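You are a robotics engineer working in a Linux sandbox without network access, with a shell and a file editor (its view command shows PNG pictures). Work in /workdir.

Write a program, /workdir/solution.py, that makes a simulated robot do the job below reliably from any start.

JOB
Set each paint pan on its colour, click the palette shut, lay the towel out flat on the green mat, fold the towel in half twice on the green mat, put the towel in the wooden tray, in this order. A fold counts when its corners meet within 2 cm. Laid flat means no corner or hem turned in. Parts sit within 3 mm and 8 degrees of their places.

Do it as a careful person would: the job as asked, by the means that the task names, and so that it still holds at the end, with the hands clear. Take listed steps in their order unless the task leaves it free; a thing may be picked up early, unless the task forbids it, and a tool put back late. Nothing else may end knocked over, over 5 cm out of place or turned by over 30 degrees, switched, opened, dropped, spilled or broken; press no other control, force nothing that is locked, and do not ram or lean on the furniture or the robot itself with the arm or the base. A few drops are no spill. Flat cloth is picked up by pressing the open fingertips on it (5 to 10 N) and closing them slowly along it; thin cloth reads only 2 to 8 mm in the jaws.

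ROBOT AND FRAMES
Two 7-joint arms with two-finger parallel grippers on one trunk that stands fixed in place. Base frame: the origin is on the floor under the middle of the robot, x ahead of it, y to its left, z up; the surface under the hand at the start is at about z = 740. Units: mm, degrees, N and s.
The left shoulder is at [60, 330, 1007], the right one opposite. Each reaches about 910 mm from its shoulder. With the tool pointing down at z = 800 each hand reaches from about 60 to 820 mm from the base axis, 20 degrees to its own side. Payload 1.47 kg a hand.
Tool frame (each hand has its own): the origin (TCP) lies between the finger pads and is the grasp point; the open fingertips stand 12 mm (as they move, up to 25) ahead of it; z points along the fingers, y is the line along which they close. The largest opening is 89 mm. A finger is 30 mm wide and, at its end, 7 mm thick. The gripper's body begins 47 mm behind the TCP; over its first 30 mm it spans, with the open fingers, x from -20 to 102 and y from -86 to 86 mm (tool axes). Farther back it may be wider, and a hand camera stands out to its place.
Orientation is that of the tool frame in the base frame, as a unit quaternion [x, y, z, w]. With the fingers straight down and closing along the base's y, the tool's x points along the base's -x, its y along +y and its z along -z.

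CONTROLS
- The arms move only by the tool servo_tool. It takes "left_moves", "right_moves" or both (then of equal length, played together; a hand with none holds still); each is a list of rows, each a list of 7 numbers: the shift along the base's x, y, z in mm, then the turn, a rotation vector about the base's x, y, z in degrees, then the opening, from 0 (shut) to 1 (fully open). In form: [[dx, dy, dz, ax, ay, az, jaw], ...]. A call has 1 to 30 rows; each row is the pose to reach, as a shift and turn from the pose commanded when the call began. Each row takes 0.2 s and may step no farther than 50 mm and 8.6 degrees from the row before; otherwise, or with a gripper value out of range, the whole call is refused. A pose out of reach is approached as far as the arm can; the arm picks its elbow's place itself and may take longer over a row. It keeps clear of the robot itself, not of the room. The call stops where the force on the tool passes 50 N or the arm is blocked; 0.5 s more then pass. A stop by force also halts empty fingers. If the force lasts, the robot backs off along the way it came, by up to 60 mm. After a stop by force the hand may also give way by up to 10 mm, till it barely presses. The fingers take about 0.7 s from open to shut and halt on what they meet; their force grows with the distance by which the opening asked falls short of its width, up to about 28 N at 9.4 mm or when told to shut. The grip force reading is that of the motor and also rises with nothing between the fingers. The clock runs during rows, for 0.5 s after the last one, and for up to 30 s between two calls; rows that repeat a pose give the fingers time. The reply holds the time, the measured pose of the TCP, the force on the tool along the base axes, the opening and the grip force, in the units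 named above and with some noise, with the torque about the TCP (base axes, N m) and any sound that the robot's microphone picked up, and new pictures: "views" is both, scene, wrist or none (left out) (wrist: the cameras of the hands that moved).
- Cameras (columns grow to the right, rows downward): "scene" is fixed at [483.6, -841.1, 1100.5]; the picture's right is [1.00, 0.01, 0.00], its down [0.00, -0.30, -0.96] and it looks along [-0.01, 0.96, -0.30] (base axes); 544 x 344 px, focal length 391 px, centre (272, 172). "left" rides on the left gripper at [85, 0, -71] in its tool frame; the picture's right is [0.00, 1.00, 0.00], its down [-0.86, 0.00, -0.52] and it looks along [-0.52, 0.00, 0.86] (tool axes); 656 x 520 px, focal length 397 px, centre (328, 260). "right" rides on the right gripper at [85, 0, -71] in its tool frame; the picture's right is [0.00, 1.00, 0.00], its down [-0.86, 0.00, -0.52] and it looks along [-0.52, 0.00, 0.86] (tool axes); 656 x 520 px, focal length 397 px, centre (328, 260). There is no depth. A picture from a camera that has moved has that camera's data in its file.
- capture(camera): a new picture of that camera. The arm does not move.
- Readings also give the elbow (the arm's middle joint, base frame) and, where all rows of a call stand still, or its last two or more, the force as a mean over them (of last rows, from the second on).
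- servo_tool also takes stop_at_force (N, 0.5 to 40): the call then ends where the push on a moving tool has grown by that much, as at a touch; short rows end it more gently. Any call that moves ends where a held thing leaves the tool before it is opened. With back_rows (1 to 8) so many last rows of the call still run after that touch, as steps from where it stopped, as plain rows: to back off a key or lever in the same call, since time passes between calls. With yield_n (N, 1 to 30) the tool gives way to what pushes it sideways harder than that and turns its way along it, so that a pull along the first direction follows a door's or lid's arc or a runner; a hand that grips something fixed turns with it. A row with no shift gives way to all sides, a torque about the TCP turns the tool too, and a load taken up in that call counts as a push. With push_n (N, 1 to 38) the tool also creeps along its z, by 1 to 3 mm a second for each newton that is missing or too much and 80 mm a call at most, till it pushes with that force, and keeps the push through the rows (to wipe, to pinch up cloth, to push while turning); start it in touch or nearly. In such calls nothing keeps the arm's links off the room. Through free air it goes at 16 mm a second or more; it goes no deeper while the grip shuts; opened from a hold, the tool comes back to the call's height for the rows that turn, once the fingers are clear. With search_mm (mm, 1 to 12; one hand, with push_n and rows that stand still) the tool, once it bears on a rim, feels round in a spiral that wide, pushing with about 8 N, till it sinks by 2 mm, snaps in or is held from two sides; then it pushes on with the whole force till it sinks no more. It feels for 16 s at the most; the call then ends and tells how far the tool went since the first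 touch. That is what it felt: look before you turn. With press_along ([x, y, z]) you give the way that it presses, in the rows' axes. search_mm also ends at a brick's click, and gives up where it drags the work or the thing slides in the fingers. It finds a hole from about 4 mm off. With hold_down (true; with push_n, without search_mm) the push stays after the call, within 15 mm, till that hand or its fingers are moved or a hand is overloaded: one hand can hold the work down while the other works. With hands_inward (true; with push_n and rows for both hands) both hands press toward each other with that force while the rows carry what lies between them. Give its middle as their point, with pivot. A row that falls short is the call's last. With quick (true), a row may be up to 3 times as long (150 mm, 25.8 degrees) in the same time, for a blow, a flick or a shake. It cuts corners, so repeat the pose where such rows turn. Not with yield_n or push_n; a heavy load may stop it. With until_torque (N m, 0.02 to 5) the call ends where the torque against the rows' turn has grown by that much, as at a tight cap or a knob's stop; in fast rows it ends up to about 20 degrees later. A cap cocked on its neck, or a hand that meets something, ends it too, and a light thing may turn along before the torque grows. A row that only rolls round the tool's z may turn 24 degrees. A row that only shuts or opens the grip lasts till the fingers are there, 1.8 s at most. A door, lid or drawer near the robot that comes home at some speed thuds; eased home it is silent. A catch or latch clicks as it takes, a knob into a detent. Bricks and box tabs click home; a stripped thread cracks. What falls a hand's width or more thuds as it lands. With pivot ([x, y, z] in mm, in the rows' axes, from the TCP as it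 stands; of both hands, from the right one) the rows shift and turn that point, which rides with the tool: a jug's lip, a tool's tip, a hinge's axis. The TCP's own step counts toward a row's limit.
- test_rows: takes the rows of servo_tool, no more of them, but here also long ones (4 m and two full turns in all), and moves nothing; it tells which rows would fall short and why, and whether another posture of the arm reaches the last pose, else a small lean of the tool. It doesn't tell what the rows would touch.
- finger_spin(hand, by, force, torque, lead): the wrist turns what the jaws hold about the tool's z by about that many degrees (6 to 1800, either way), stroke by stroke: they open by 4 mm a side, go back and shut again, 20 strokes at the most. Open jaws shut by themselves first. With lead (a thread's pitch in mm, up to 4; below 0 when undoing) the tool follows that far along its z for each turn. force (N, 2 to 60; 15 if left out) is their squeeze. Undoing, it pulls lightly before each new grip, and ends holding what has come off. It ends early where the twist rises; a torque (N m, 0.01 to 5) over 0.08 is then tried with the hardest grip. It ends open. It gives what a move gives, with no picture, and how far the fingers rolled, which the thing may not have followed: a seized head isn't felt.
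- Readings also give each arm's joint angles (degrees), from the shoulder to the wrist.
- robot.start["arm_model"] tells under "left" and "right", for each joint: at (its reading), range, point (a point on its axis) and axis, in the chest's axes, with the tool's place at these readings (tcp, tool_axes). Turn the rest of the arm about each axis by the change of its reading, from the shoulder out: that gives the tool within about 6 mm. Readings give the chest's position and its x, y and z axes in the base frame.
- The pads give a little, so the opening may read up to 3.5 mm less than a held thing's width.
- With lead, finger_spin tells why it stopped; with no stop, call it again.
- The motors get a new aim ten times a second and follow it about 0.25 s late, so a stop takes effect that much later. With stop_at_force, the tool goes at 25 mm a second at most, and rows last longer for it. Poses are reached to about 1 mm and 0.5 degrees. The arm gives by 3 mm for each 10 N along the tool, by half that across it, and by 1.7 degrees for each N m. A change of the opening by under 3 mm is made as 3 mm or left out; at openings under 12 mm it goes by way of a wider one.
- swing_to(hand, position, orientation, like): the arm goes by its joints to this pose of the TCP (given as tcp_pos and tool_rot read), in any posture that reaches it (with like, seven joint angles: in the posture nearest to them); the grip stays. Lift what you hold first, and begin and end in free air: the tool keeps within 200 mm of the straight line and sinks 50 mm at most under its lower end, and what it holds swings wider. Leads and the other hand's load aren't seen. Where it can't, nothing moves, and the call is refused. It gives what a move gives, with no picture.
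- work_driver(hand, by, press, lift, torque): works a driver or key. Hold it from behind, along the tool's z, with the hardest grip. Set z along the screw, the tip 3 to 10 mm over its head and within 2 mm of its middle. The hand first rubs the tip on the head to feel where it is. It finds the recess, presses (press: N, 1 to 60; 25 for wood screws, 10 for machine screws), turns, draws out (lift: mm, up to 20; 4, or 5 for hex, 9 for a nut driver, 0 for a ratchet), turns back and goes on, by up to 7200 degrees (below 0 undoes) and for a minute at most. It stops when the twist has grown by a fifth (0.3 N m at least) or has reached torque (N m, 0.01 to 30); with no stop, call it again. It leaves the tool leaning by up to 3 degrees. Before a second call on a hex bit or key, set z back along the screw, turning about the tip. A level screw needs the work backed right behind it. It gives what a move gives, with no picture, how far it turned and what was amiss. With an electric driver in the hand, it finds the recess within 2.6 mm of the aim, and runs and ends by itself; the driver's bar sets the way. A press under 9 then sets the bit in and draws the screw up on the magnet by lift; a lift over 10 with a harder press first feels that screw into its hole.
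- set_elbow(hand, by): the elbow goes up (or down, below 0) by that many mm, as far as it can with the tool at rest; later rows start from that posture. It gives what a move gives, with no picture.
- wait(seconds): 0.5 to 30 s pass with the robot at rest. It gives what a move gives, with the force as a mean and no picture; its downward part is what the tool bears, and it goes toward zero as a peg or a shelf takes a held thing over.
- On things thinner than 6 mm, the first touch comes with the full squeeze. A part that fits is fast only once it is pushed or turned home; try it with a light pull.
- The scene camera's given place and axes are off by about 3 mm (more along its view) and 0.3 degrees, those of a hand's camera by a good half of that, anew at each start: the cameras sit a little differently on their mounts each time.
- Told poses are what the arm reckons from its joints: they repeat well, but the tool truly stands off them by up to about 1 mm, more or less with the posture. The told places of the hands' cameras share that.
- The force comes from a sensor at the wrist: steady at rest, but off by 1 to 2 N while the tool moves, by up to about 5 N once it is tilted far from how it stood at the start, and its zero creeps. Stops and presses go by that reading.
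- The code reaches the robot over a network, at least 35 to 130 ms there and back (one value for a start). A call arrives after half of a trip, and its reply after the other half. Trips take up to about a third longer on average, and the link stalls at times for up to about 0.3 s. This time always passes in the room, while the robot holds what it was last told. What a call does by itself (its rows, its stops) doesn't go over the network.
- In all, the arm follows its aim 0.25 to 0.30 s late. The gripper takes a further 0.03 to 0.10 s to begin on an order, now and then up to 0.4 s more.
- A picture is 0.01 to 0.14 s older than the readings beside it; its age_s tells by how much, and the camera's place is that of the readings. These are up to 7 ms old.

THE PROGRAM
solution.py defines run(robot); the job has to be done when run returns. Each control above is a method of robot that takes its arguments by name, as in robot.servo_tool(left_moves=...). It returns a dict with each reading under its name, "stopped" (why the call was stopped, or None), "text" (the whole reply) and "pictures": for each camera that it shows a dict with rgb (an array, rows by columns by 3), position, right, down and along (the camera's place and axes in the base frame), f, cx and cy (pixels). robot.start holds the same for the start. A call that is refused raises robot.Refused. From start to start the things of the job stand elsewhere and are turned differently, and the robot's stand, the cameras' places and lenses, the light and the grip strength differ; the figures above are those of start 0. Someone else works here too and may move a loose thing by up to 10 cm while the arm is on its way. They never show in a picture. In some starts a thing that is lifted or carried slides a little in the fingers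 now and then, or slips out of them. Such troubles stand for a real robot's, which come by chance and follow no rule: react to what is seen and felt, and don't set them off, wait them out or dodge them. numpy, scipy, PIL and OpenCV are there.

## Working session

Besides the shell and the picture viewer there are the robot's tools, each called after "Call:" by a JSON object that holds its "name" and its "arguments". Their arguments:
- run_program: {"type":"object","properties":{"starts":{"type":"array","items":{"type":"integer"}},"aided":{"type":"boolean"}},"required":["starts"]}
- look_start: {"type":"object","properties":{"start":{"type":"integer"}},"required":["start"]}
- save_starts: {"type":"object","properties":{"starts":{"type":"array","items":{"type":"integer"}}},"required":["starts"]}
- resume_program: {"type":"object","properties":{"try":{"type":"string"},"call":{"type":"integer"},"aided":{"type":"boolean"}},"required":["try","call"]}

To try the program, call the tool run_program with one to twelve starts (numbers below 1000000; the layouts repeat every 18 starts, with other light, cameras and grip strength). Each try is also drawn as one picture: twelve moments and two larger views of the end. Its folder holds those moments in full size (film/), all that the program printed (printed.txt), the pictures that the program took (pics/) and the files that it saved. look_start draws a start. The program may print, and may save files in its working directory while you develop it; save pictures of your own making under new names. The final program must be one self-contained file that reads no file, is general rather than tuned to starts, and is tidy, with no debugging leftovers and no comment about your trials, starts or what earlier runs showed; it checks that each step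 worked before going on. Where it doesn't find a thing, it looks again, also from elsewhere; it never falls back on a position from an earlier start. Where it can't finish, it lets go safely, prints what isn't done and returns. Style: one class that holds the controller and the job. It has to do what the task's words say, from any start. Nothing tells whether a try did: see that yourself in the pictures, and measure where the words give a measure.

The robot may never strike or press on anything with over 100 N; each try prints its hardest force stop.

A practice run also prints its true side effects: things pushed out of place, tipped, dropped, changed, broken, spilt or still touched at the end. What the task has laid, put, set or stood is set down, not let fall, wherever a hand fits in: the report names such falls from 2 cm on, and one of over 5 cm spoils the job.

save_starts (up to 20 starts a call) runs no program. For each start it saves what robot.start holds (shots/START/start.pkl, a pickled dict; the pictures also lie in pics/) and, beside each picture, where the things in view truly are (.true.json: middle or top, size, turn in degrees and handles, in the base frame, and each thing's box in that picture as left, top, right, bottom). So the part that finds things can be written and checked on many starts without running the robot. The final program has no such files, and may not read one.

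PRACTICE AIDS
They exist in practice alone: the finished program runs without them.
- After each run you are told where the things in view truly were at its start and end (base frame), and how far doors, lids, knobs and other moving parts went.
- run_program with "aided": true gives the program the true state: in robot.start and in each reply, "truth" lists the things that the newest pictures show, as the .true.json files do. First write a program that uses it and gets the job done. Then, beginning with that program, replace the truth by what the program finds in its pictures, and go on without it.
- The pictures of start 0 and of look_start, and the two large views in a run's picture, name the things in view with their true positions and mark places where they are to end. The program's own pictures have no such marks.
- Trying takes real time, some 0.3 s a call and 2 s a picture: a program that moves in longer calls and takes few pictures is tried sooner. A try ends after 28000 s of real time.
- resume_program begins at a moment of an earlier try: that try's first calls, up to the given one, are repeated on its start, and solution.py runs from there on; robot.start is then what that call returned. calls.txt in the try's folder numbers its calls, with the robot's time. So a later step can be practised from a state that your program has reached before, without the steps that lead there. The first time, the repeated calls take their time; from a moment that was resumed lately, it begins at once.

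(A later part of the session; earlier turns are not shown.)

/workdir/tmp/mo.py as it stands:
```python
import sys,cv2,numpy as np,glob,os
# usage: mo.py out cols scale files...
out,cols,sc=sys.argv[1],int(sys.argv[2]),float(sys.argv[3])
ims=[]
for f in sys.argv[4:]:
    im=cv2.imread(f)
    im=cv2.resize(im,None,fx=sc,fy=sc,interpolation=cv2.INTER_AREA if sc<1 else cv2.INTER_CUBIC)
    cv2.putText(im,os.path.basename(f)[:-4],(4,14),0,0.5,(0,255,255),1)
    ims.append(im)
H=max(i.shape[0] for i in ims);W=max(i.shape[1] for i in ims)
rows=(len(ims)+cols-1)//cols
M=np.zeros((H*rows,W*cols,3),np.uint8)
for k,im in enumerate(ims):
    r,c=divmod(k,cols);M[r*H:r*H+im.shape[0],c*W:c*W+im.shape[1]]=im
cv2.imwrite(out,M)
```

```bash
cd /workdir && cat p2_paints.py
```

```text
    # ------------------------------------------------------------------ seeing the paints

    def look_down(self, xy, height, hand='right'):
        """A picture from straight above a place."""
        if self.tips(hand)[2] < self.table + 100:
            self.move({hand: self.shifted(hand, dz=60)})
        self.move({hand: self.viewpoint(hand, vec(*xy, self.table + height), vec(*xy, self.table), above=0)},
                  views='wrist')
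        pic = self.picture(hand)
        self.untwist(hand)
        return pic

    def right_of_mat(self):
        """Places to look down on, one after another, for the things that lie to the right of the mat."""
        middle = vec(self.mat[:, 0].mean() + 70, self.mat_low[1] - 110)
        return [middle + shift for shift in ((0, 0), (-110, -130), (110, -130), (60, 110), (-150, 60))]

    @staticmethod
    def whole_view(pic, z, cell=1.0):
        reach = 0.8 * (pic['position'][2] - z)
        return plan_view(pic, pic['position'][:2] - reach, pic['position'][:2] + reach, z, cell)

    def ground(self, place, along):
        """The height of what the palette or its lid lies on, at points along it; an end may be on the mat."""
        ends = [2.0 * self.on_mat(placed(place, (end, 0)), 2) for end in (-LID[0] / 2, LID[0] / 2)]
        return self.table + np.interp(along, (-LID[0] / 2, LID[0] / 2), ends)

    def fit_palette(self, pic, guess):
        """The palette's place, from the edges of its white frame and of its empty wells."""
        frame = border(FRAME, gap=2.0)
        edges = np.concatenate([frame] + [frame[frame[:, 2] != 0]] * 2 + [
            border(WELL, (PITCH * (k - WELLS // 2), 0), 2.0) * (1, 1, -1, -1) for k in range(self.filled, WELLS)])
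        white = np.log(pic['rgb'].min(2) + 25.0) / 0.6
        return fit_edges(pic, white, edges, guess, self.ground(guess, edges[:, 0]) + FRAME_TOP, (4.0, 2.0),
                         wall=FRAME_TOP - PAN_SEAT)

    def frame_colour(self, pic, place):
        """The mean colour of the palette's frame beside its first and last wells."""
        spots = [(end * PITCH * (WELLS // 2), side * (FRAME[1] + WELL[1]) / 4) for end in (-1, 1) for side in (-1, 1)]
        return np.mean([colour_at(pic, vec(*xy, place[2]), (18, 1), self.table + FRAME_TOP)
                        for xy in placed(place, spots)], axis=0)

    def find_palette(self, pic):
        rgb, seen, xy = self.whole_view(pic, self.table + FRAME_TOP, 1.5)
        white = np.where(seen, rgb.min(2), np.median(rgb.min(2)[seen]))
        grid = np.stack(np.meshgrid(*[np.arange(-92, 93, 1.5)] * 2, indexing='ij'), -1)
        found = []
        for yaw in np.arange(0, 180, 3):
            along, across = abs(grid @ way(yaw)), abs(grid @ way(yaw + 90))
            frame = (along < FRAME[0] / 2) & (across < FRAME[1] / 2)
            frame &= ~((across < WELL[1] / 2) & (abs(wrap(along, PITCH)) < WELL[0] / 2) & (along < WELLS * PITCH / 2))
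            rest = (along < FRAME[0] / 2 + 4) & (across < FRAME[1] / 2 + 5) & ~frame
            match = cv2.filter2D(white, -1, (frame / frame.sum() - rest / rest.sum()).astype(np.float32))
            found.append((match.max(), *xy.reshape(-1, 2)[match.argmax()], yaw))
        _, x, y, yaw = max(found)
        near = 90.0 if self.palette is None else self.palette[2]
        yaw = near + wrap(yaw - near, 180)
        fits = [self.fit_palette(pic, vec(*placed(vec(x, y, yaw), (shift, 0)), yaw)) for shift in (-PITCH, 0, PITCH)]
        place, score = max(fits, key=lambda fit: fit[1] + self.frame_colour(pic, fit[0]).min() / 150)
        print('palette', place.round(1), round(score, 2))
        return place if score > 0.35 else None

    def survey_palette(self):
        """Find the palette and look at it from close by; returns that picture."""
        spots = self.right_of_mat()
        for spot in spots if self.palette is None else [None] + spots:
            place = self.palette if spot is None else self.find_palette(self.look_down(spot, 430))
            if place is not None:
                pic = self.look_down(place[:2] - (10, 0), 230 + 10 * self.filled)
                place = self.find_palette(pic)
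            if place is not None:
                self.palette = place
                return pic
        raise Unfinished('the palette was not found')

    def well(self, k):
        return vec(*placed(self.palette, (PITCH * (k - WELLS // 2), 0)), self.palette[2])

    def well_floor(self, k):
        return self.ground(self.palette, PITCH * (k - WELLS // 2)) + PAN_SEAT

    def over_palette(self, xy, margin):
        local = placed(vec(0, 0, -self.palette[2]), xy[:2] - self.palette[:2])
        return (abs(local) < np.divide(LID, 2) + margin).all()

    def read_marks(self):
        """Note the colour in each empty well and the frame's white; its known size tells how the camera sits."""
        pic = self.survey_palette()
        self.sunk['right'] = max(np.arange(-8.0, 9), key=lambda d: self.fit_palette(
            dict(pic, position=pic['position'] + d * pic['along']), self.palette)[1])
        pic['position'] += self.sunk['right'] * pic['along']
        self.palette = self.fit_palette(pic, self.palette)[0]
        print('sunk', self.sunk)
        self.marks = [colour_at(pic, self.well(k), (8, 16), self.well_floor(k)) for k in range(WELLS)]
        self.white = self.frame_colour(pic, self.palette)
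        tints = chroma(pic['rgb'][pic['clear']])
        self.grey = np.median(tints[(abs(tints) < 0.2).all(1)], axis=0)
        print('marks', np.array(self.marks).tolist(), self.white)

    def unlike(self, colour, k):
        """How far a paint's hue is from that of a well; glare makes paint paler but leaves its hue."""
        paint, mark = (c / self.white - (c / self.white).mean() for c in (colour, self.marks[k]))
        if np.linalg.norm(mark) < 0.08:
            return np.linalg.norm(paint) / 0.08
        return dist(unit(paint), unit(mark)) / 0.35 + max(0.0, 0.1 - np.linalg.norm(paint)) / 0.03

    @staticmethod
    def fit_pan(pic, guess, z, slack=(3.0, 9.0)):
        """A pan's place from the edges of its paint, how well they fit, and the paint's colour."""
        colour = colour_at(pic, guess, (8, 16), z)
        apart = np.linalg.norm(pic['rgb'] - colour.astype(np.float32), axis=-1)
        place, score = fit_edges(pic, -np.minimum(apart / 50, 1.5), border(SLAB), guess, z, slack)
        return place, score, colour_at(pic, place, (10, 20), z)

    @staticmethod
    def fit_held_pan(pic, guess, z):
        """The place of the pan in the fingers, whose foot is at z, from the white side that faces the camera."""
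        edges = np.array([row for y in np.linspace(-11, 11, 12) for row in ((8.9, y, 1, 0, 0), (7.6, y, -1, 0, 13.6))]
                         + [(8.6, 14.4 * s, 0, s, h) for h in np.linspace(6, 13, 9) for s in (-1, 1)])
        white = np.log(pic['rgb'].min(2) + 80.0) / 0.3
        return fit_edges(dict(pic, clear=True), white, edges[:, :4], guess, z + edges[:, 4], (7.0, 5.0), 0.5)

    def has_rim(self, pic, place, z, colour):
        """Whether a patch of colour has a pan's white rim round it."""
        ring = placed(place, border(np.add(SLAB, 1.6))[:, :2])
        px = project(pic, np.column_stack([ring, np.full(len(ring), z - 0.7)])).astype(np.float32) - 0.5
        rim = np.median(cv2.remap(pic['rgb'], px[None], None, cv2.INTER_LINEAR).min(2))
        grey = np.ptp(colour) < 0.2 * colour.max()
        return rim > max((1.5 if grey else 0.85) * colour.min(), 0.5 * self.white.min())

    def find_pans(self, pic):
        """Even patches of a pan's size with a white rim: their places, colours and how well their edges fit."""
        z = self.table + PAN_TOP
        rgb, seen, xy = self.whole_view(pic, z, 0.7)
        smooth = cv2.GaussianBlur(rgb, (0, 0), 1.0)
        steep = np.sqrt(sum(cv2.Sobel(smooth, -1, *d) ** 2 for d in ((0, 1), (1, 0))).sum(2)) / 8
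        pans = []
        for level in (14, 9, 6, 4):
            for guess in boxes(opened(seen & (steep < level), 2), xy, np.subtract(SLAB, 3), 4.5):
                if all(dist(guess[:2], pan[0][:2]) > 10 for pan in pans):
                    place, score, colour = self.fit_pan(pic, guess, z)
                    if score > 0.28 and self.has_rim(pic, place, z, colour):
                        pans.append((place, colour, score))
        return pans

    def locate_pans(self):
        """Where the pans for the empty wells are; they are sought on the palette itself last of all."""
        wells, pans = range(self.filled, WELLS), []

        def match(pans):
            cost = np.array([[min(self.unlike(colour, k) - score, 3.0) for _, colour, score in pans] for k in wells])
            print(cost.round(1).min(1) if pans else None, len(pans))
            return {wells[a]: pans[b][0] for a, b in zip(*optimize.linear_sum_assignment(cost)) if cost[a, b] < 1.0}

        for spot in self.right_of_mat():
            pans += [pan for pan in self.find_pans(self.look_down(spot, 400))
                     if not self.over_palette(pan[0], 0) and all(dist(pan[0][:2], other[0][:2]) > 12 for other in pans)]
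            if len(match(pans)) == len(wells):
                return match(pans)
        return {**match(self.find_pans(self.look_down(self.palette[:2], 260))), **match(pans)}

    def is_seated(self, pic, k):
        z = self.well_floor(k) + PAN_TOP
        place, score, colour = self.fit_pan(pic, self.well(k), z, (3.0, 6.0))
        print('well', k, (place - self.well(k)).round(1), round(score, 2), colour, round(self.unlike(colour, k), 1))
        return (score > 0.33 and self.has_rim(pic, place, z, colour) and self.unlike(colour, k) < 1.2
                and dist(place[:2], self.well(k)[:2]) < 4 and abs(place[2] - self.palette[2]) < 7)

    def count_seated(self):
        """How many wells, from the first on, hold their pans.

        One that should but seems not to gets a second look; one that should not but seems to is felt.
        """
        pic = self.survey_palette()
        for k in range(WELLS):
            well, top, seated = self.well(k), self.well_floor(k) + PAN_TOP, self.is_seated(pic, k)
            if k < self.filled:
                seated = seated or self.is_seated(self.look_down(well[:2], 220), k)
            else:
                seated = seated and abs(self.feel(well[:2], well[2] - 90, top + 15, top - 6) - top) < 3
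            if not seated:
                return k
        return WELLS

    def find_toppled(self, near, height):
        """The white patch of a pan's size that is nearest to a place: its place, turned its long way, and length."""
        pic = self.look_down(near[:2], height)
        rgb, seen, xy = plan_view(pic, near[:2] - height / 2, near[:2] + height / 2, self.table + 20, 0.5)
        light = rgb.min(2)
        white = seen & (light > (np.percentile(light[seen], 60) + np.percentile(light[seen], 99.9)) / 2)
        labels, count = ndimage.label(opened(white & (light > 0.8 * rgb.max(2)), 9))
        found = []
        for k in range(count):
            middle, sides, yaw = cv2.minAreaRect(xy[labels == k + 1].astype(np.float32))
            if 15 < max(sides) < 42 and min(sides) < 30:
                found.append((vec(*middle, yaw + 90 * (sides[0] > sides[1])), max(sides)))
        print('toppled', found)
        return min(found, key=lambda patch: dist(patch[0][:2], near[:2]), default=(None, None))

    def teal(self, rgb):
        """About 1 on the lid and 0 on the table, the mat and whatever is white."""
        tint = chroma(rgb) - chroma(self.white)
        return np.clip(np.minimum((tint[..., 0] - 0.1) / 0.4, (0.11 - tint[..., 1]) / 0.14), 0, 1)

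    def fit_lid(self, pic, guess, z, slack):
        return fit_edges(pic, 1.5 * self.teal(pic['rgb']), border(LID, gap=2.0), guess, z - 1, slack, 1.0, LID_TOP - 2)

    def locate_lid(self):
        z = self.table + LID_TOP
        for spot in self.right_of_mat():
            pic = self.look_down(spot - (0, 80), 400)
            rgb, seen, xy = self.whole_view(pic, z)
            teal = opened(seen & (self.teal(cv2.blur(rgb, (3, 3))) > 0.5), 6)
            for guess in boxes(teal, xy, np.add(LID, 4), 18):
                place, score = self.fit_lid(pic, guess, z, (9.0, 3.0))
                print('lid', guess.round(1), place.round(1), round(score, 2))
                if score > 0.2:
                    return place
        raise Unfinished('the lid was not found')

    # ------------------------------------------------------------------ handling the pans and the lid

    def holding(self, place, z, hold):
        """The right hand's pose that brings the thing in it to a place, with the fingertips at the height z."""
        yaw = place[2] - hold[2]
        return self.pose('right', placed(vec(*place[:2], yaw), -hold[:2]), z, yaw,
                         lean=placed(vec(0, 0, yaw), hold[3:]))

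    def hold_on(self, place):
        """How a thing at this place sits in the right hand: its place and the tool's lean, in the hand's frame."""
        pose = self.measured('right')
        back = vec(0, 0, -pose[3])
        tips = pose[:3] + axes(pose)[:, 2] * ahead(self.cmd['right'][6])
        return vec(*placed(back, place[:2] - tips[:2]), wrap(place[2] - pose[3], 180),
                   *placed(back, self.cmd['right'][4:6]))

    def lower(self, pose, force):
        """Feel the right hand's way down to a pose; returns how far above it the hand met something."""
        self.move({'right': pose}, step=3.0, stop_at_force=force)
        return self.measured('right')[2] - pose[2] + 0.3 * max(0.0, self.force('right')[2] - force)

    def feel(self, xy, yaw, high, low):
        """The height at which the right hand's shut fingertips meet something, coming down from high."""
        self.move({'right': [self.pose('right', xy, high + 20, yaw, 0), self.pose('right', xy, high, yaw, 0)]})
        return low + self.lower(self.pose('right', xy, low), 3)

    def hover(self, place, height, jaw, unsure):
        """Look at a thing from close by; returns the height of its foot, which is felt where it is unsure."""
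        foot = self.table + sum(self.on_mat(place[:2], margin) for margin in (-8, 8))
        self.move({'right': self.shifted('right', dz=max(0.0, self.table + 58 - self.tips('right')[2]))})
        if unsure:
            top = self.feel(place[:2], place[2], self.table + height + 30, self.table + height - 3)
            foot = top - height - 1 if top > foot + height + 3.5 else foot
        self.move({'right': self.pose('right', place[:2], foot + height + 44, place[2], jaw)}, views='wrist')
        return foot

    def grasp(self, xy, z, yaw, width, known=True):
        """From above, take a thing of this width, or of about this width, between the right hand's fingertips."""
        jaw, self.gripped = width + 10, width
        self.move({'right': [self.pose('right', xy, z + 22, yaw, jaw)]})
        if not self.move({'right': self.pose('right', xy, z, yaw, jaw)}, step=6, stop_at_force=6):
            raise Mishap('something is in the way of the fingers')
        rise = ahead(width) - ahead(jaw)
        self.move({'right': [self.shifted('right', dz=rise, jaw=j) for j in (jaw, width - 12 if known else 1)]})
        self.gripped = width if known else max(self.opening('right'), 16)
        self.check_grip()
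        if z < self.table + 11:
            self.taken = self.cmd['right'].copy()

    def check_grip(self):
        if not -5 < self.opening('right') - self.gripped < 2.5:
            raise Mishap('the fingers do not hold it')

    def release(self):
        jaw = max(self.gripped, self.opening('right')) + 9 if self.cmd['right'][6] < self.gripped else None
        self.move({'right': [self.shifted('right', dz=0.5, jaw=jaw), self.shifted('right', dz=45, jaw=jaw)]}, step=25)

    def seat(self, place, z, hold, short, force):
        """Lower what the right hand holds into its place, trying a little to the sides where it meets a rim."""
        rim = 0.0
        for offset in 1.2 * np.array([(0, 0), (1, 0), (-1, 0), (0, 1), (0, -1), (1, 1), (1, -1), (-1, 1), (-1, -1),
                                      (2, 0), (-2, 0), (0, 2), (0, -2)]):
            pose = self.holding(vec(*placed(place, self.bias + offset), place[2]), z, hold)
            above = pose + vec(0, 0, max(2 * short + 5, rim + 3), 0, 0, 0, 0)
            self.move({'right': [self.shifted('right', dz=3 * any(offset)), above, above]}, step=12)
            self.check_grip()
            left = self.lower(pose - vec(0, 0, 1, 0, 0, 0, 0), force) - 1
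            print('seat', offset, round(left, 1))
            self.check_grip()
            if left < max(short, rim - 2 * short):
                self.bias = 0.9 * self.bias + 0.6 * offset
                return
            rim = max(rim, left)
        self.bias = vec(0, 0)
        raise Mishap('it does not go in')

    def put_back(self):
        """After a mishap: set down what the right hand may still hold where it was taken, and draw the hand up."""
        if 0 < self.cmd['right'][6] < self.opening('right') - 5 and self.taken is not None:
            pose = vec(*self.taken[:6], self.cmd['right'][6])
            above = pose + vec(0, 0, 28, 0, 0, 0, 0)
            self.move({'right': [self.shifted('right', dz=max(0.0, above[2] - self.cmd['right'][2])), above]})
            self.lower(pose, 4)
        self.release()

    def set_pan(self, k, place, unsure):
        """Take the pan at a place by its ends and set it into its well, with the fingers clear of the pan before."""
        out = heading(place[:2] - SHOULDER['right'][:2]) + 50
        place = vec(*place[:2], out + wrap(place[2] - out, 180))
        foot = self.hover(place, PAN_TOP, 40, unsure)
        place, score, colour = self.fit_pan(self.picture('right'), place, foot + PAN_TOP, (5.0, 9.0))
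        print('near', k, place.round(1), round(score, 2), colour)
        if score < 0.25 or self.unlike(colour, k) > 1.5:
            raise Mishap('the pan is not where it was seen')
        self.grasp(placed(place, (6.0 * (k > 0), 0)), foot + 7.5, place[2], PAN_LENGTH)
        hold, high = self.hold_on(place), max(self.table + 35, foot + 18)
        self.move({'right': [self.shifted('right', dz=high - foot - 7.5), self.holding(self.well(k), high, hold)]},
                  step=[30, 40], views='wrist')
        self.check_grip()
        pic, pose = self.picture('right'), self.measured('right')
        place, score = self.fit_held_pan(pic, vec(*self.well(k)[:2], pose[3]), pose[2] - ahead(PAN_LENGTH) - 7.5)
        palette, fit = self.fit_palette(pic, self.palette)
        print('held', place.round(1), round(score, 2), 'palette', palette.round(1), round(fit, 2), hold.round(1), self.hold_on(place).round(1))
        if min(fit, score) < 0.35:
            raise Mishap('the pan or its well is not where it should be')
        self.palette = palette
        self.seat(self.well(k), self.well_floor(k) + 7.5, self.hold_on(place), 2.4, 4)
        self.release()

    def turn_upright(self, near):
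        """Roll a toppled pan over on the mat, face by face, until it shows its paint."""
        spot = self.mat_low + (230, 90)
        for _ in range(5):
            place, _ = self.find_toppled(near, 330)
            place, length = (None, None) if place is None else self.find_toppled(place, 200)
            if place is None:
                return
            yaw = 50 + wrap(place[2] - 50, 180)
            top = self.feel(place[:2], yaw, self.table + 55, self.table + 10)
            self.move({'right': self.shifted('right', dz=15)})
            self.grasp(place[:2] + 5 * way(yaw), top - 10, yaw, length + 2, known=False)
            rolled = [self.pose('right', spot, self.table + z, 15, lean=65 * way(15)) for z in (30, 17.5)]
            high = max(self.table + 33, top + 5)
            self.move({'right': [self.shifted('right', dz=high - top + 10), self.pose('right', spot, high, 15), rolled[0]]})
            self.lower(rolled[1], 3)
            self.release()
            near = spot

    def fill_palette(self):
        """Set the pans into their wells, from one end of the palette to the other."""
        self.read_marks()
        doubtful, lost = None, self.palette
        for _ in range(14):
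            places = self.locate_pans()
            try:
                if self.filled not in places:
                    self.turn_upright(lost)
                while self.filled in places:
                    self.set_pan(self.filled, places[self.filled], self.filled == doubtful)
                    self.filled += 1
            except Mishap as mishap:
                print('MISHAP', mishap)
                lost = self.tips('right')
                self.put_back()
            self.filled = doubtful = self.count_seated()
            if self.filled == WELLS:
                return
        raise Unfinished('not every pan is in its well')

    def put_lid_on(self, place, unsure):
        """Take the lid, look at the palette from both sides with the lid in the hand, and lower it on."""
        out = heading(place[:2] - SHOULDER['right'][:2]) + 30
        place = vec(*place[:2], out + wrap(place[2] - out, 180))
        foot = self.hover(vec(*placed(place, (15, 0)), place[2]), LID_TOP, 62, unsure)
        place, score = self.fit_lid(self.picture('right'), place, foot + LID_TOP, (7.0, 3.0))
        print('lid near', place.round(1), score)
        if score < 0.25:
            raise Mishap('the lid is not where it was seen')
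        self.grasp(placed(place, (15, 0)), foot + 8, place[2], LID[1])
        hold, high, sights = self.hold_on(place), max(self.table + 39, foot + 20), []
        self.move({'right': self.shifted('right', dz=high - foot - 8)}, step=30)
        for side in (-66, 66):
            beside = vec(*placed(self.palette, (0, side)), self.palette[2])
            self.move({'right': self.holding(beside, high, hold)}, step=40, views='wrist')
            self.check_grip()
            pic = self.picture('right')
            palette, fit = self.fit_palette(pic, self.palette)
            place, score = self.fit_lid(pic, beside, self.measured('right')[2] - ahead(LID[1]) + LID_TOP - 8, (7.0, 4.0))
            print('held', place.round(1), round(score, 2), 'palette', palette.round(1), round(fit, 2), hold.round(1), self.hold_on(place).round(1))
            if min(fit, score) < 0.25:
                raise Mishap('the lid or the palette is not where it should be')
            sights.append(palette)
        self.palette, self.bias = np.mean(sights, axis=0), vec(0, 0)
        self.seat(self.palette, self.well_floor(WELLS // 2) + 8, self.hold_on(place), 5.0, 8)
        self.release()

    def press_lid(self):
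        """Press the lid that lies on the palette until it has snapped home."""
        for along, push in ((0, 26), (-45, 26), (45, 26), (0, 38)):
            top = self.ground(self.palette, along) + PAN_SEAT + LID_TOP
            proud = self.feel(placed(self.palette, (along, 0)), self.palette[2], top + 13, top - 4) - top
            print('lid top', proud)
            if -3 < proud < 9:
                self.move({'right': [self.cmd['right']] * 7}, push_n=push)
            self.move({'right': self.shifted('right', dz=30)})
            if not -3 < proud < 9:
                break
            if proud < 3 and ('snap' in self.heard or 'click' in self.heard or push > 30):
                return
        raise Mishap('the lid does not snap shut')

    def shut_palette(self):
        self.taken = None
        for turn in range(6):
            place, self.heard = self.locate_lid(), ''
            try:
                if turn and not self.over_palette(place, 25):
                    self.survey_palette()
                self.put_lid_on(place, turn > 0)
                return self.press_lid()
            except Mishap as mishap:
                print('MISHAP', mishap)
                self.put_back()
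        raise Unfinished('the palette is not shut')
```

```bash
cd /workdir && cat dev.py; echo ------; cat body.py; echo ------; cat tmp/body_whole.py; echo ------; cat tmp/body_towel.py; echo -----; cat mk.sh mkfinal.py tmp/ed.py tmp/lg.sh
```

```text
import time, pickle, builtins
LOG = open('log.txt', 'w') if __import__('os').getcwd().count('runs') else None
def print(*a, **k): builtins.print(*a, **k, file=LOG, flush=True)
def show(self, rgb, mask, seen=None):
    im = np.clip(rgb[:, :, ::-1], 0, 255).astype(np.uint8).copy()
    if seen is not None: im[~seen] //= 2
    cs, _ = cv2.findContours(mask.astype(np.uint8), cv2.RETR_LIST, cv2.CHAIN_APPROX_NONE)
    cv2.drawContours(im, cs, -1, (0, 0, 255), 1)
    self.shown = getattr(self, 'shown', 0) + 1
    cv2.imwrite(f'v{self.shown:02d}_{self.ncall}.png', im[::-1, ::-1])
def truth(r):
    for t in r.get('truth', []):
        if t['name'] == 'towel':
            T = np.array(t['own_corners'])
            print('    TOWEL', T.astype(int).tolist(), t['lies_open'], t['top_z'], [round(dist(T[a], T[b])) for a, b in ((0, 3), (1, 2), (0, 1), (2, 3), (0, 2), (1, 3))])
            return np.array(t['own_corners'])
def call(self, name, **kw):
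    t = time.time(); c0 = self.state['clock']
    try: self.state = r = getattr(self.robot, name)(**kw)
    except self.robot.Refused as refusal:
        print('REFUSED', name, refusal); self.ncall += 0
        raise Mishap(f'a move was refused: {refusal}') from None
    self.ncall += 1
    self.heard += ' '.join(line for line in self.state['text'].split('\n') if line.startswith('heard'))
    notes = [l[:70] for l in r['text'].split('\n') if not l.startswith(('left_', 'right_', 'chest', 'clock', 'left joints', 'right joints'))]
    print(f"[{self.ncall} {name[:5]} t={r['clock']} +{r['clock']-c0:.1f} real {time.time()-t:.0f}]", *[f"{h[0]} {' '.join(f'{v:g}' for v in self.measured(h).round(1))} F{np.round(self.force(h),1).tolist()} g{r[h+'_finger_force']:.0f} q{[int(r[h+'_joint angles'][i]) for i in (0,1,2,3,4,5,6)]}".replace(', ',',') for h in HANDS if h + '_moves' in kw or kw.get('hand') == h], *notes)
    if r.get('pictures') and not getattr(self, 'quiet', 0): self.T = truth(r)
    return r
def say(t):
    import traceback; builtins.print(t); print(t, traceback.format_exc())
Job.show = show; Job.call = call; Job.ncall = 0
def known_mat(j, cx, cy):
    j.mat = np.array([[-1, -1], [-1, 1], [1, 1], [1, -1]]) * 300.0 + (cx, cy)
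    j.mat_low, j.mat_high = j.mat.min(0), j.mat.max(0); j.cloth_z = 742.0; j.line = max(j.mat_low[1] + 85, 20); j.near, j.far = max(j.mat_low[0] + 70, 312), min(j.mat_high[0] - 70, 705)
def gaps(j):
    T = j.T[:, :2]
    print('   GAPS', [round(dist(T[a], T[b])) for a, b in ((0, 3), (1, 2), (0, 1), (2, 3), (0, 2), (1, 3))])
def snap(j, hand, tag, target, r=110, flip=False):
    pic = j.picture(hand)
    u, v = project(pic, target).astype(int)
    im = cv2.copyMakeBorder(pic['rgb'][:, :, ::-1].copy(), 300, 300, 300, 300, 0)
    im = im[v + 300 - r:v + 300 + r, u + 300 - int(1.3 * r):u + 300 + int(1.3 * r)]
    cv2.imwrite(f's_{tag}.png', im[::-1, ::-1] if flip else im)
def rep(j, tag, u, n):
    print('   UN', tag, (j.T[:, :2] @ u).round().astype(int).tolist(), (j.T[:, :2] @ n).round().astype(int).tolist(), j.T[:, 2].astype(int).tolist())
def halves(j, q):
    order = np.argsort(q @ way(45))
    return q[order[:2]].mean(0), q[order[2:]].mean(0)
def gaps3(j):
    T = j.T
    print('   GAPS3', [round(dist(T[a], T[b])) for a, b in ((0, 3), (1, 2), (0, 1), (2, 3), (0, 2), (1, 3))])

def parts(j):
    for t in j.state.get('truth', []):
        if t['name'] in ('paint pan', 'palette lid', 'pocket palette'): print('   TRUE', t['name'], t['centre'], t['yaw'], t['tilt'], t['foot_top_z'])

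def grey(j):
    pic = j.look_down(j.right_of_mat()[0], 430)
    tints = chroma(pic['rgb'][pic['clear']])
    j.grey = np.median(tints[(abs(tints) < 0.2).all(1)], axis=0); print('grey', j.grey)

def note(text, j):
    T = getattr(j, 'T', None)
    g = [round(dist(T[a], T[b])) for a, b in ((0, 3), (1, 2), (0, 1), (2, 3), (0, 2), (1, 3))] if T is not None else ''
    builtins.print(j.ncall, text, g); print('NOTE', j.ncall, text, g)

def show_tips(self, pic, cloth, seen, found):
    im = pic['rgb'][:, :, ::-1].copy(); im[~seen] //= 2
    cs, _ = cv2.findContours(cloth.astype(np.uint8), cv2.RETR_LIST, cv2.CHAIN_APPROX_NONE); cv2.drawContours(im, cs, -1, (0, 0, 255), 1)
    for f in found:
        for p in f: cv2.circle(im, (int(p[0]), int(p[1])), 4, (0, 255, 255), 1)
    self.shown = getattr(self, 'shown', 0) + 1
    cv2.imwrite(f't{self.shown:02d}_{self.ncall}.png', im[::-1, ::-1][:330])
Job.show_tips = show_tips
------
def run(robot):
    j = Job(robot); known_mat(j, 540, 155); j.grey = vec(0, 0)
    j.cmd['right'] = j.measured('right'); j.cmd['right'][2] = 770.1; j.cmd['right'][6] = 0
    builtins.print('start', j.opening('right'), j.state['right_finger_force'])
    for jaws in ((0, 0, 0), (1, 0, 0), (12, 0, 0), (12, 0, 0)):
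        if j.state['right_finger_force'] > 15: break
        j.move({'right': [j.shifted('right', jaw=w) for w in jaws]})
        builtins.print(jaws, j.opening('right'), j.state['right_finger_force'], j.measured('right')[2].round(1), j.force('right'))
    j.move({'right': [j.shifted('right', dz=12)] * 2}, views='wrist')
    note(f'lift {j.opening("right")} {j.state["right_finger_force"]}', j)
    j.tow(j.tips('right')[:2], j.cmd['right'][3] + 90, vec(369, -300, 90))
    j.look_down(vec(430, -300), 430); note('end', j)
------
ATTEMPTS = 4
def run(robot):
    j = Job(robot)
    j.work()
    note(f'END {j.done}', j)
------
ATTEMPTS = 3
def run(robot):
    j = Job(robot)
    j.find_mat(); grey(j); j.done = 2
    try: j.tidy_towel()
    except Exception as e: say(f'Stopped {e}')
    note(f'END {j.done}', j)
-----
#!/bin/bash
cd /workdir; cat p0_head.py p1_ctl.py $(ls p2_*.py 2>/dev/null) p3_towel.py $(ls p4_*.py 2>/dev/null) dev.py exp.py body.py > solution.py; python3 -m py_compile solution.py; date
import re
src = ''.join(open(f).read() for f in ('p0_head.py', 'p1_ctl.py', 'p2_paints.py', 'p3_towel.py', 'p4_fold.py'))
src = src.replace('\nclass Job:', '\n\n\nclass Job:').replace('\n\n\n\nclass Job:', '\n\n\nclass Job:')
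lines = [l for l in src.split('\n') if not re.match(r'\s*(print|note|self\.show|self\.show_tips)\(', l)]
src = '\n'.join(lines).replace(' say(', ' print(').replace('range(ATTEMPTS)', 'range(6)')
out = src.split('\n')
for k, l in enumerate(out):
    if l.strip() == 'except Mishap as mishap:':
        body = []
        for m in out[k + 1:]:
            if m.strip() and len(m) - len(m.lstrip()) <= len(l) - len(l.lstrip()): break
            body.append(m)
        if 'mishap' not in ' '.join(body): out[k] = l.replace(' as mishap', '')
src = '\n'.join(out).rstrip('\n') + '\n\n\ndef run(robot):\n    Job(robot).work()\n'
src = re.sub(r'\n(\n    # -----)', r'\n\1', src)
src = re.sub(r'([^\n])\n(    # -----)', r'\1\n\n\2', src)
open('final.py', 'w').write(src)
compile(src, 'final.py', 'exec')
print(len(out), 'lines;', [k + 1 for k, l in enumerate(src.split('\n')) if len(l) > 124])
import re
class Ed:
    def __init__(self,f): self.f=f; self.s=open(f).read()
    def sub(self,a,b):
        assert self.s.count(a)==1,(self.s.count(a),a)
        self.s=self.s.replace(a,b); self.save()
    def repl(self,name,new):
        m=re.search(r'(    @staticmethod\n)?    def '+name+r'\(.*?(?=\n    def |\n    @static|\n    # ---|\Z)',self.s,re.S)
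        self.s=self.s[:m.start()]+(new.strip('\n')+'\n' if new.strip() else '')+self.s[m.end()+(0 if new.strip() else 1):]; self.save()
    def save(self): open(self.f,'w').write(self.s)
#!/bin/bash
# lg.sh run_start : log without call lines (keeps notes)
grep -v '^\[[0-9]* ' /workdir/runs/$1/log.txt | sed 's/array//g; s/np.float64//g; s/\(\.[0-9][0-9]\)[0-9]*/\1/g; s/, /,/g' | cut -c1-${2:-150}
grep '^\[[0-9]* ' /workdir/runs/$1/log.txt | grep -i 'out of reach\|stopped\|block' | sed 's/F\[[^]]*\]//g' | cut -c1-260
```

```bash
cd /workdir && for r in runs/090_* runs/091_*; do echo == $r; grep -B4 'NOTE.*CREASE' $r/log.txt | grep -v '^--\|TOWEL' | sed 's/q\[[^]]*\]//g; s/l [0-9. -]*F\[[^]]*\] g[0-9]* *//' | cut -c1-170; done 2>/dev/null | head -150
```

```text
== runs/090_start103
tray [ 316.64379883 -150.55200195   90.        ]
[270 servo t=608.9 +3.9 real 10] r 447.4 227 767.5 -44.1 2.6 2.5 47.1 F[0.2,0.8,1.9] g0 
[271 servo t=612.6 +3.7 real 23] r 473.9 254.1 769.8 -44.1 2.8 2.7 4.9 F[-0.8,-0.7,2.9] g28 
[272 servo t=613.6 +1.0 real 10] r 473.9 255.1 781.2 -44.1 2.8 2.7 4.9 F[-0.4,0.2,0.3] g28 
NOTE 272 CREASE 4.9 27.6 [6, 5, 9, 5, 8, 3]
== runs/090_start104
tray [ 366.51721191 -301.28399658   90.        ]
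[168 servo t=355.5 +4.1 real 8] r 458.6 148.8 767.2 -42 2.5 2.9 46.9 F[-0.4,-0.4,2.0] g0 
[169 servo t=359.1 +3.6 real 17] r 484.1 177.3 769.9 -42 2.6 2.6 5 F[-0.7,-1.4,3.4] g28 
[170 servo t=360.2 +1.1 real 11] r 483.1 177.8 781.1 -42 2.5 2.7 5 F[-0.5,-0.9,0.5] g28 
NOTE 170 CREASE 5.0 28.0 [15, 28, 13, 17, 19, 27]
== runs/090_start106
tray [ 319.6630249  -252.23937988   90.        ]
[180 servo t=365.8 +3.8 real 10] r 451.9 159.8 767.5 -42.9 2.5 2.7 47.5 F[0.7,0.5,2.9] g1 
[181 servo t=369.4 +3.6 real 18] r 478 187.6 770.3 -42.8 2.6 2.8 4.9 F[-0.9,-1.1,3.7] g28 
[182 servo t=370.4 +1.0 real 11] r 477.4 187.7 781.1 -42.8 2.6 2.8 4.9 F[-0.4,0.1,0.3] g29 
NOTE 182 CREASE 4.9 28.6 [2, 3, 4, 9, 7, 6]
== runs/090_start107
[172 servo t=363.0 +3.5 real 6] r 451.3 236.5 768.8 -42.5 2.4 3 47.5 F[0.1,0.2,3.2] g1 
 [-0.4  1.5  2.5]
[173 servo t=366.6 +3.6 real 17] r 476.7 263.8 770.2 -42.5 2.7 3.5 5 F[-0.7,-0.1,1.6] g27 
[174 servo t=367.6 +1.0 real 10] r 476.4 263.9 781.8 -42.5 2.7 3.5 5 F[-0.1,0.0,0.7] g27 
NOTE 174 CREASE 5.0 27.2 [4, 2, 3, 5, 3, 6]
== runs/090_start114
tray [ 370.33999634 -250.45999146   90.        ]
[165 servo t=346.5 +3.8 real 6] r 453.6 158.3 766.9 -42.5 2.5 2.5 47.2 F[-0.0,0.7,1.5] g0 
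[166 servo t=350.1 +3.6 real 16] r 479.6 185.7 769.7 -42.6 2.6 2.6 5.2 F[-0.4,-0.6,3.4] g27 
[167 servo t=351.1 +1.0 real 7] r 479.3 186.2 779.9 -42.6 2.5 2.6 5.2 F[0.0,0.4,-0.3] g28 
NOTE 167 CREASE 5.2 28.0 [20, 5, 9, 10, 13, 13]
== runs/090_start117
tray [ 318.55999756 -248.73997498   90.        ]
[177 servo t=369.6 +3.9 real 8] r 457.2 160.9 766.9 -43.8 2.8 2.8 47.6 F[0.8,0.7,1.7] g1 
[178 servo t=373.2 +3.6 real 24] r 483.6 188.5 769.4 -43.7 2.4 3 5.3 F[-0.2,-0.7,3.6] g28 
[179 servo t=374.2 +1.0 real 10] r 483.6 188.7 780.1 -43.7 2.4 3 4.8 F[-1.2,-1.7,-0.1] g29 
NOTE 179 CREASE 4.8 28.7 [7, 4, 8, 12, 9, 9]
== runs/091_start120
tray [ 316.45999146 -202.33998108   90.        ]
[151 servo t=407.4 +3.9 real 6] r 445.5 177.4 768.2 -40.5 2.6 3 47.7 F[-0.2,-0.0,2.6] g0  stops so far: 1, the hardest at 57 N
[152 servo t=411.1 +3.7 real 16] r 470.6 205.6 770.1 -40.6 2.3 2.7 4.8 F[-0.5,-1.0,3.3] g28  stops so far: 1, the hardest at 57 N
[153 servo t=412.2 +1.1 real 10] r 469.8 206.5 781.1 -40.9 2.2 2.9 4.8 F[-1.2,-1.9,-0.2] g28  stops so far: 1, the hardest at 57 N
NOTE 153 CREASE 4.8 27.6 [9, 8, 5, 18, 9, 13]
== runs/091_start122
tray [ 369.4800415  -298.82000732   90.        ]
[85 servo t=229.9 +4.0 real 8] r 447.3 156.8 770.3 -43.3 3 2.9 47.7 F[0.3,-0.1,4.1] g1 
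[86 servo t=233.5 +3.6 real 22] r 473.1 185.1 773.2 -43.3 2.5 2.7 6 F[-0.4,-1.1,4.7] g9 
[87 servo t=234.5 +1.0 real 6] r 472.2 183.4 781.6 -43.3 2.3 2.7 3.9 F[0.5,-0.1,-0.5] g3 
NOTE 87 CREASE 3.9 2.9 [7, 2, 10, 8, 12, 7]
== runs/091_start125
== runs/091_start127
packet 46.02303695678711 199.8520758762237 157.2304322501917 7633
[184 servo t=456.0 +3.3 real 6] r 457.3 192.2 767.7 -43.8 2.6 2.9 49.1 F[-0.1,0.4,2.4] g0 
[185 servo t=459.8 +3.8 real 18] r 484.9 220 771.9 -43.9 2.5 2.6 4.7 F[-1.0,0.1,4.1] g3 
[186 servo t=461.3 +1.5 real 10] r 484.9 219.6 780.8 -43.9 2.5 2.7 0.8 F[0.0,0.5,-0.5] g27 
NOTE 186 CREASE 0.8 27.4 [12, 9, 4, 20, 9, 11]
packet 45.0 210.71782079359116 164.04877323527904 8016
[190 servo t=469.2 +3.3 real 6] r 453.1 198.2 766.8 -44.8 2.7 2.4 50.7 F[0.6,0.4,1.6] g0 
[191 servo t=473.0 +3.8 real 16] r 481.5 226.8 769.5 -45.1 2.2 2.7 2 F[-0.8,0.0,2.9] g28 
[192 servo t=474.0 +1.0 real 4] r 481.4 225.8 780.2 -45.1 2.2 2.6 2 F[0.2,0.5,-0.6] g28 
NOTE 192 CREASE 2.0 28.0 [35, 9, 3, 41, 10, 34]
== runs/091_start129
tray [ 318.82000732 -250.97999573   90.        ]
[88 servo t=231.7 +3.9 real 7] r 452.9 156.6 767.5 -42.3 2.4 2.9 46.8 F[-0.3,0.3,2.1] g1 
[89 servo t=235.4 +3.7 real 18] r 478.9 184.4 770.1 -42.3 2.6 3 4.8 F[0.1,-1.0,3.5] g28 
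[90 servo t=236.5 +1.1 real 12] r 478.2 184.3 780.4 -42.3 2.5 2.9 4.8 F[0.0,0.1,-0.2] g28 
NOTE 90 CREASE 4.8 28.2 [9, 4, 6, 15, 9, 13]
== runs/091_start131
== runs/091_start134
tray [ 318.64001465 -297.95999146   90.        ]
[65 servo t=184.2 +4.0 real 8] r 448.4 156.8 769.1 -44.2 3.2 2.9 47.2 F[0.1,0.7,3.9] g1 
[66 servo t=187.8 +3.6 real 16] r 473.7 182.8 770.4 -44.2 2.8 2.6 4.8 F[-0.9,-0.7,4.1] g28 
[67 servo t=188.9 +1.1 real 9] r 473.1 183.4 781.4 -44.2 2.7 2.5 4.3 F[-0.1,0.2,0.2] g28 
NOTE 67 CREASE 4.3 27.7 [10, 5, 6, 15, 6, 14]
== runs/091_start136
tray [ 318.80001831 -251.79998779   90.        ]
[102 servo t=286.0 +4.0 real 8] r 454.1 157 767.7 -42.6 2.7 3 47.5 F[0.2,0.5,2.3] g0 
[103 servo t=289.6 +3.6 real 20] r 480.1 184 770.3 -42.8 2.6 2.7 4.4 F[-0.1,-0.8,3.1] g28 
[104 servo t=290.8 +1.2 real 8] r 480.2 184.7 780.5 -42.7 2.5 2.7 4.4 F[-0.1,0.2,-0.3] g28 
NOTE 104 CREASE 4.4 28.1 [11, 7, 12, 9, 10, 3]
```

```bash
cd /workdir && grep -n 'NOTE\|TOWEL\|far corner\|packet' runs/090_start104/log.txt | tail -22 | cut -c1-200; ls runs/090_start104/ | tail -20; cat tmp/t_chk.py
```

```text
209:    TOWEL [[514, 93, 846], [557, 124, 1227], [563, 168, 994], [464, 151, 762]] 0.13 1235.0 [114, 237, 385, 253, 173, 475]
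212:    TOWEL [[519, 92, 846], [557, 124, 1227], [560, 171, 994], [464, 147, 762]] 0.13 1235.0 [114, 238, 384, 252, 173, 475]
214:NOTE 119 TIP [462. 148. 767.] L 477 tw 0 [114, 238, 384, 252, 173, 475]
217:NOTE 121 BITE right 2.0 [114, 238, 384, 252, 173, 475]
232:    TOWEL [[470, 136, 743], [670, 460, 755], [566, 274, 743], [719, -23, 744]] 0.62 786.0 [295, 213, 381, 334, 168, 486]
234:NOTE 130 TRI right top right [(203, 11, 97, 379)] [295, 213, 381, 334, 168, 486]
238:    TOWEL [[417, 172, 743], [670, 460, 755], [566, 274, 743], [642, -20, 744]] 0.68 786.0 [296, 213, 384, 304, 181, 481]
259:NOTE 144 HEM 355.685 [296, 213, 384, 304, 181, 481]
263:    TOWEL [[375, 8, 743], [331, 375, 743], [568, 373, 743], [566, -23, 744]] 0.79 766.0 [194, 237, 370, 396, 413, 462]
264:NOTE 147 sides [381. 233. 401. 243.] 9 [194, 237, 370, 396, 413, 462]
269:    TOWEL [[424, 22, 743], [414, 407, 743], [710, 413, 743], [718, 17, 744]] 0.98 750.0 [294, 296, 385, 396, 484, 494]
270:NOTE 150 sides [391. 295. 401. 294.] 4 [294, 296, 385, 396, 484, 494]
271:NOTE 150 FLAT [294, 296, 385, 396, 484, 494]
285:    TOWEL [[385, 201, 927], [535, 344, 743], [551, 324, 743], [398, 176, 913]] 0.3 944.0 [31, 26, 277, 272, 277, 275]
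286:far corner [538.00012207 342.00001526] 259.78082107694604 9.811107654890613
291:    TOWEL [[545, 341, 750], [536, 347, 743], [553, 325, 743], [559, 337, 753]] 0.25 767.0 [15, 28, 13, 17, 19, 27]
292:packet 48.01278305053711 208.34535103616128 154.90250032634944 30092
293:NOTE 166 FOLDED [15, 28, 13, 17, 19, 27]
295:    TOWEL [[545, 341, 750], [536, 347, 743], [553, 325, 743], [559, 337, 753]] 0.25 767.0 [15, 28, 13, 17, 19, 27]
300:NOTE 170 CREASE 5.0 28.0 [15, 28, 13, 17, 19, 27]
305:    TOWEL [[312, -195, 757], [298, -197, 746], [324, -201, 746], [318, -194, 760]] 0.25 767.0 [7, 26, 18, 17, 17, 25]
309:NOTE 175 END 4 [7, 26, 18, 17, 17, 25]
printed.txt
solution.py
t02_101.png
t03_102.png
t04_103.png
t06_116.png
t07_117.png
t08_118.png
t09_119.png
v01_93.png
v05_112.png
v10_130.png
v11_133.png
v12_147.png
v13_150.png
v14_162.png
v15_166.png
v16_167.png
v17_175.png
v18_175.png
import sys; sys.path.insert(0,'/workdir/tmp')
from t_corn import *
M={0:(490,305),1:(540,255),6:(540,205),8:(490,155),12:(490,255),14:(540,155),17:(490,405)}
for k in (2,4,5,13,15): M[k]=M[0]
for k in (3,7,9,10,11,16): M[k]=(490,205)
def view(j,f,lift=2.0):
    pic=load(f); j.picture=lambda h:pic
    cloth,bare,xy=j.cloth_view('left',lift=lift)
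    rgb,_,_=plan_view(pic,j.mat_low,j.mat_high,742+lift)
    t=chroma(cv2.blur(rgb,(3,3)))
    return cloth,bare,xy,xy[opened(cloth&(t[...,0]-t[...,1]>0.55),2)]
def sq(pl,p):
    q=pl[np.linalg.norm(pl-p,axis=1).argmin()]
    return pl[np.linalg.norm(pl-q,axis=1)<28].mean(0)
def sharp(cloth,xy,quad,r=14):
    w=disc(r).astype(np.float32); ang=360*cv2.filter2D(cloth.astype(np.float32),-1,w)/w.sum()
    return [round(float(ang[cloth&(np.linalg.norm(xy-p,axis=-1)<25)].min())) for p in quad]
if __name__=='__main__':
  for d in sorted(glob.glob(f'runs/{sys.argv[1]}_start*')):
    j=job(*M[int(d.split('start')[1])%18]); P=left_pics(d); L=open(d+'/log.txt').read()
    fl=notes(d,'FLAT'); far=re.findall(r'far corner \[ *([\d.]+) +([\d.]+)',L)
    for (call,T),f in zip(notes(d,'FOLDED|MISHAP the folds'),far):
        c0,T0=[(c,t) for c,t in fl if c<call][-1]; m=T0.mean(0)
        C,D,A,B=sorted(range(4),key=lambda k:heading(T0[k]-m))
        cloth,bare,xy,pl=view(j,P[max(k for k in P if k<=c0)]); quad=j.outline(cloth,xy)[0]; sh=sharp(cloth,xy,quad)
        o=quad[1]-sq(pl,quad[1]); o=vec(o@unit(quad[1]-quad[2]),o@unit(quad[1]-quad[0]))
        cloth,bare,xy,pl=view(j,P[max(k for k in P if k<=call)],5.0); pts=xy[cloth]
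        yaw=45+wrap(cv2.minAreaRect(pts.astype(np.float32))[2]-45,90); b=vec(*map(float,f))
        ov=placed(vec(0,0,yaw),o); Dp=sq(pl,b-ov)+ov
        S=[pts[np.argmax(pts@way(yaw+a))] for a in (25,45,65)]
        tm=max(dist(p,q) for p in T for q in T); allp=[b,Dp,*S]
        print(f'{d[5:]:13s}',sh,o.round(),'Derr',(Dp-T[D,:2]).round(),'true',round(tm),'est',round(max(dist(p,q) for p in allp for q in allp)),'D-b',round(dist(Dp,b)),'S-b',[round(dist(s,b)) for s in S],'S-D',[round(dist(s,Dp)) for s in S])
```

```bash
cd /workdir && python3 tmp/mo.py tmp/m.png 3 0.8 runs/090_start104/v13_150.png runs/090_start104/v14_162.png runs/090_start104/v15_166.png; python3 tmp/t_aim.py 090 | cut -c1-200; python3 tmp/t_aim.py 091 | cut -c1-200; cat tmp/t_aim.py
```

```text
090_start103  A-B [-1, 1] C-B [-49, 53] D-B [-41, 40] seen-B [-40, 46] B moved [0, 0] run/side 224 59 z [1, 3, 1, 4] far [478.00012207 424.        ]
090_start103  A-B [6, -1] C-B [8, -4] D-B [6, -1] seen-B [2, -2] B moved [-1, 1] run/side 258 14 z [1, 2, 2, 6] far [534.00012207 417.        ]
090_start104  A-B [-4, -28] C-B [2, -11] D-B [9, -23] seen-B [1, -4] B moved [3, 1] run/side 260 10 z [1, 1, 8, 11] far [538.00012207 342.00001526]
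090_start106  A-B [-2, 1] C-B [3, -1] D-B [4, 0] seen-B [0, 1] B moved [-1, 1] run/side 268 19 z [1, 3, 6, 7] far [537. 354.]
090_start107  A-B [-1, 1] C-B [-1, 1] D-B [-5, 4] seen-B [-3, 2] B moved [0, 0] run/side 272 19 z [1, 2, 4, 4] far [540.10144043 436.56041718]
090_start114  A-B [4, 3] C-B [1, -10] D-B [11, 8] seen-B [7, 4] B moved [0, 0] run/side 268 18 z [1, 3, 3, 6] far [538. 353.]
090_start117  A-B [-4, 0] C-B [-1, -8] D-B [6, -6] seen-B [1, 1] B moved [1, 2] run/side 276 16 z [1, 2, 4, 5] far [545. 358.]
091_start120  A-B [-6, -6] C-B [-4, 3] D-B [-4, 11] seen-B [-1, 5] B moved [1, 1] run/side 260 23 z [1, 3, 4, 7] far [532. 377.]
091_start122  A-B [-1, 1] C-B [-8, -1] D-B [-10, 6] seen-B [-5, 2] B moved [0, 1] run/side 262 22 z [1, 2, 4, 5] far [534. 353.]
091_start127  A-B [8, 1] C-B [3, 1] D-B [-7, 6] seen-B [1, 3] B moved [1, 1] run/side 262 18 z [1, 5, 7, 13] far [537. 373.]
091_start129  A-B [-2, 1] C-B [-1, -1] D-B [1, 8] seen-B [-2, -1] B moved [0, 0] run/side 263 17 z [1, 4, 10, 14] far [539. 350.]
091_start134  A-B [-4, -3] C-B [-6, 1] D-B [-7, 1] seen-B [-3, 1] B moved [1, 1] run/side 267 22 z [1, 3, 5, 15] far [538. 356.]
091_start136  A-B [6, 1] C-B [8, 1] D-B [1, 7] seen-B [4, 4] B moved [-1, 1] run/side 267 19 z [1, 3, 3, 10] far [540. 354.]
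import sys; sys.path.insert(0,'/workdir/tmp')
from t_corn import *
for d in sorted(glob.glob(f'runs/{sys.argv[1]}_start*')):
    L=open(d+'/log.txt').read()
    fl=notes(d,'FLAT'); far=re.findall(r'(\[\[[^\n]*\]\])[^\n]*\nfar corner \[ *([\d.]+) +([\d.]+) *\] (\S+) (\S+)',L)
    for (call,T),f in zip(notes(d,'FOLDED|MISHAP the folds'),far):
        T0=[t for c,t in fl if c<call][-1]; m=T0.mean(0)
        C,D,A,B=sorted(range(4),key=lambda k:heading(T0[k]-m))
        R=np.array([way(45),way(135)]); P=np.array(json.loads(f[0]),float); c=vec(float(f[1]),float(f[2]))
        r=lambda v:(R@v[:2]).round().astype(int).tolist()
        print(f'{d[5:]:13s}','A-B',r(T[A]-T[B]),'C-B',r(T[C]-T[B]),'D-B',r(T[D]-T[B]),'seen-B',r(c-P[B,:2]),'B moved',r(T[B]-P[B]),'run/side',round(float(f[3])),round(float(f[4])),'z',(T[[A,B,C,D],2]-742).astype(int).tolist(),'far',c)
```

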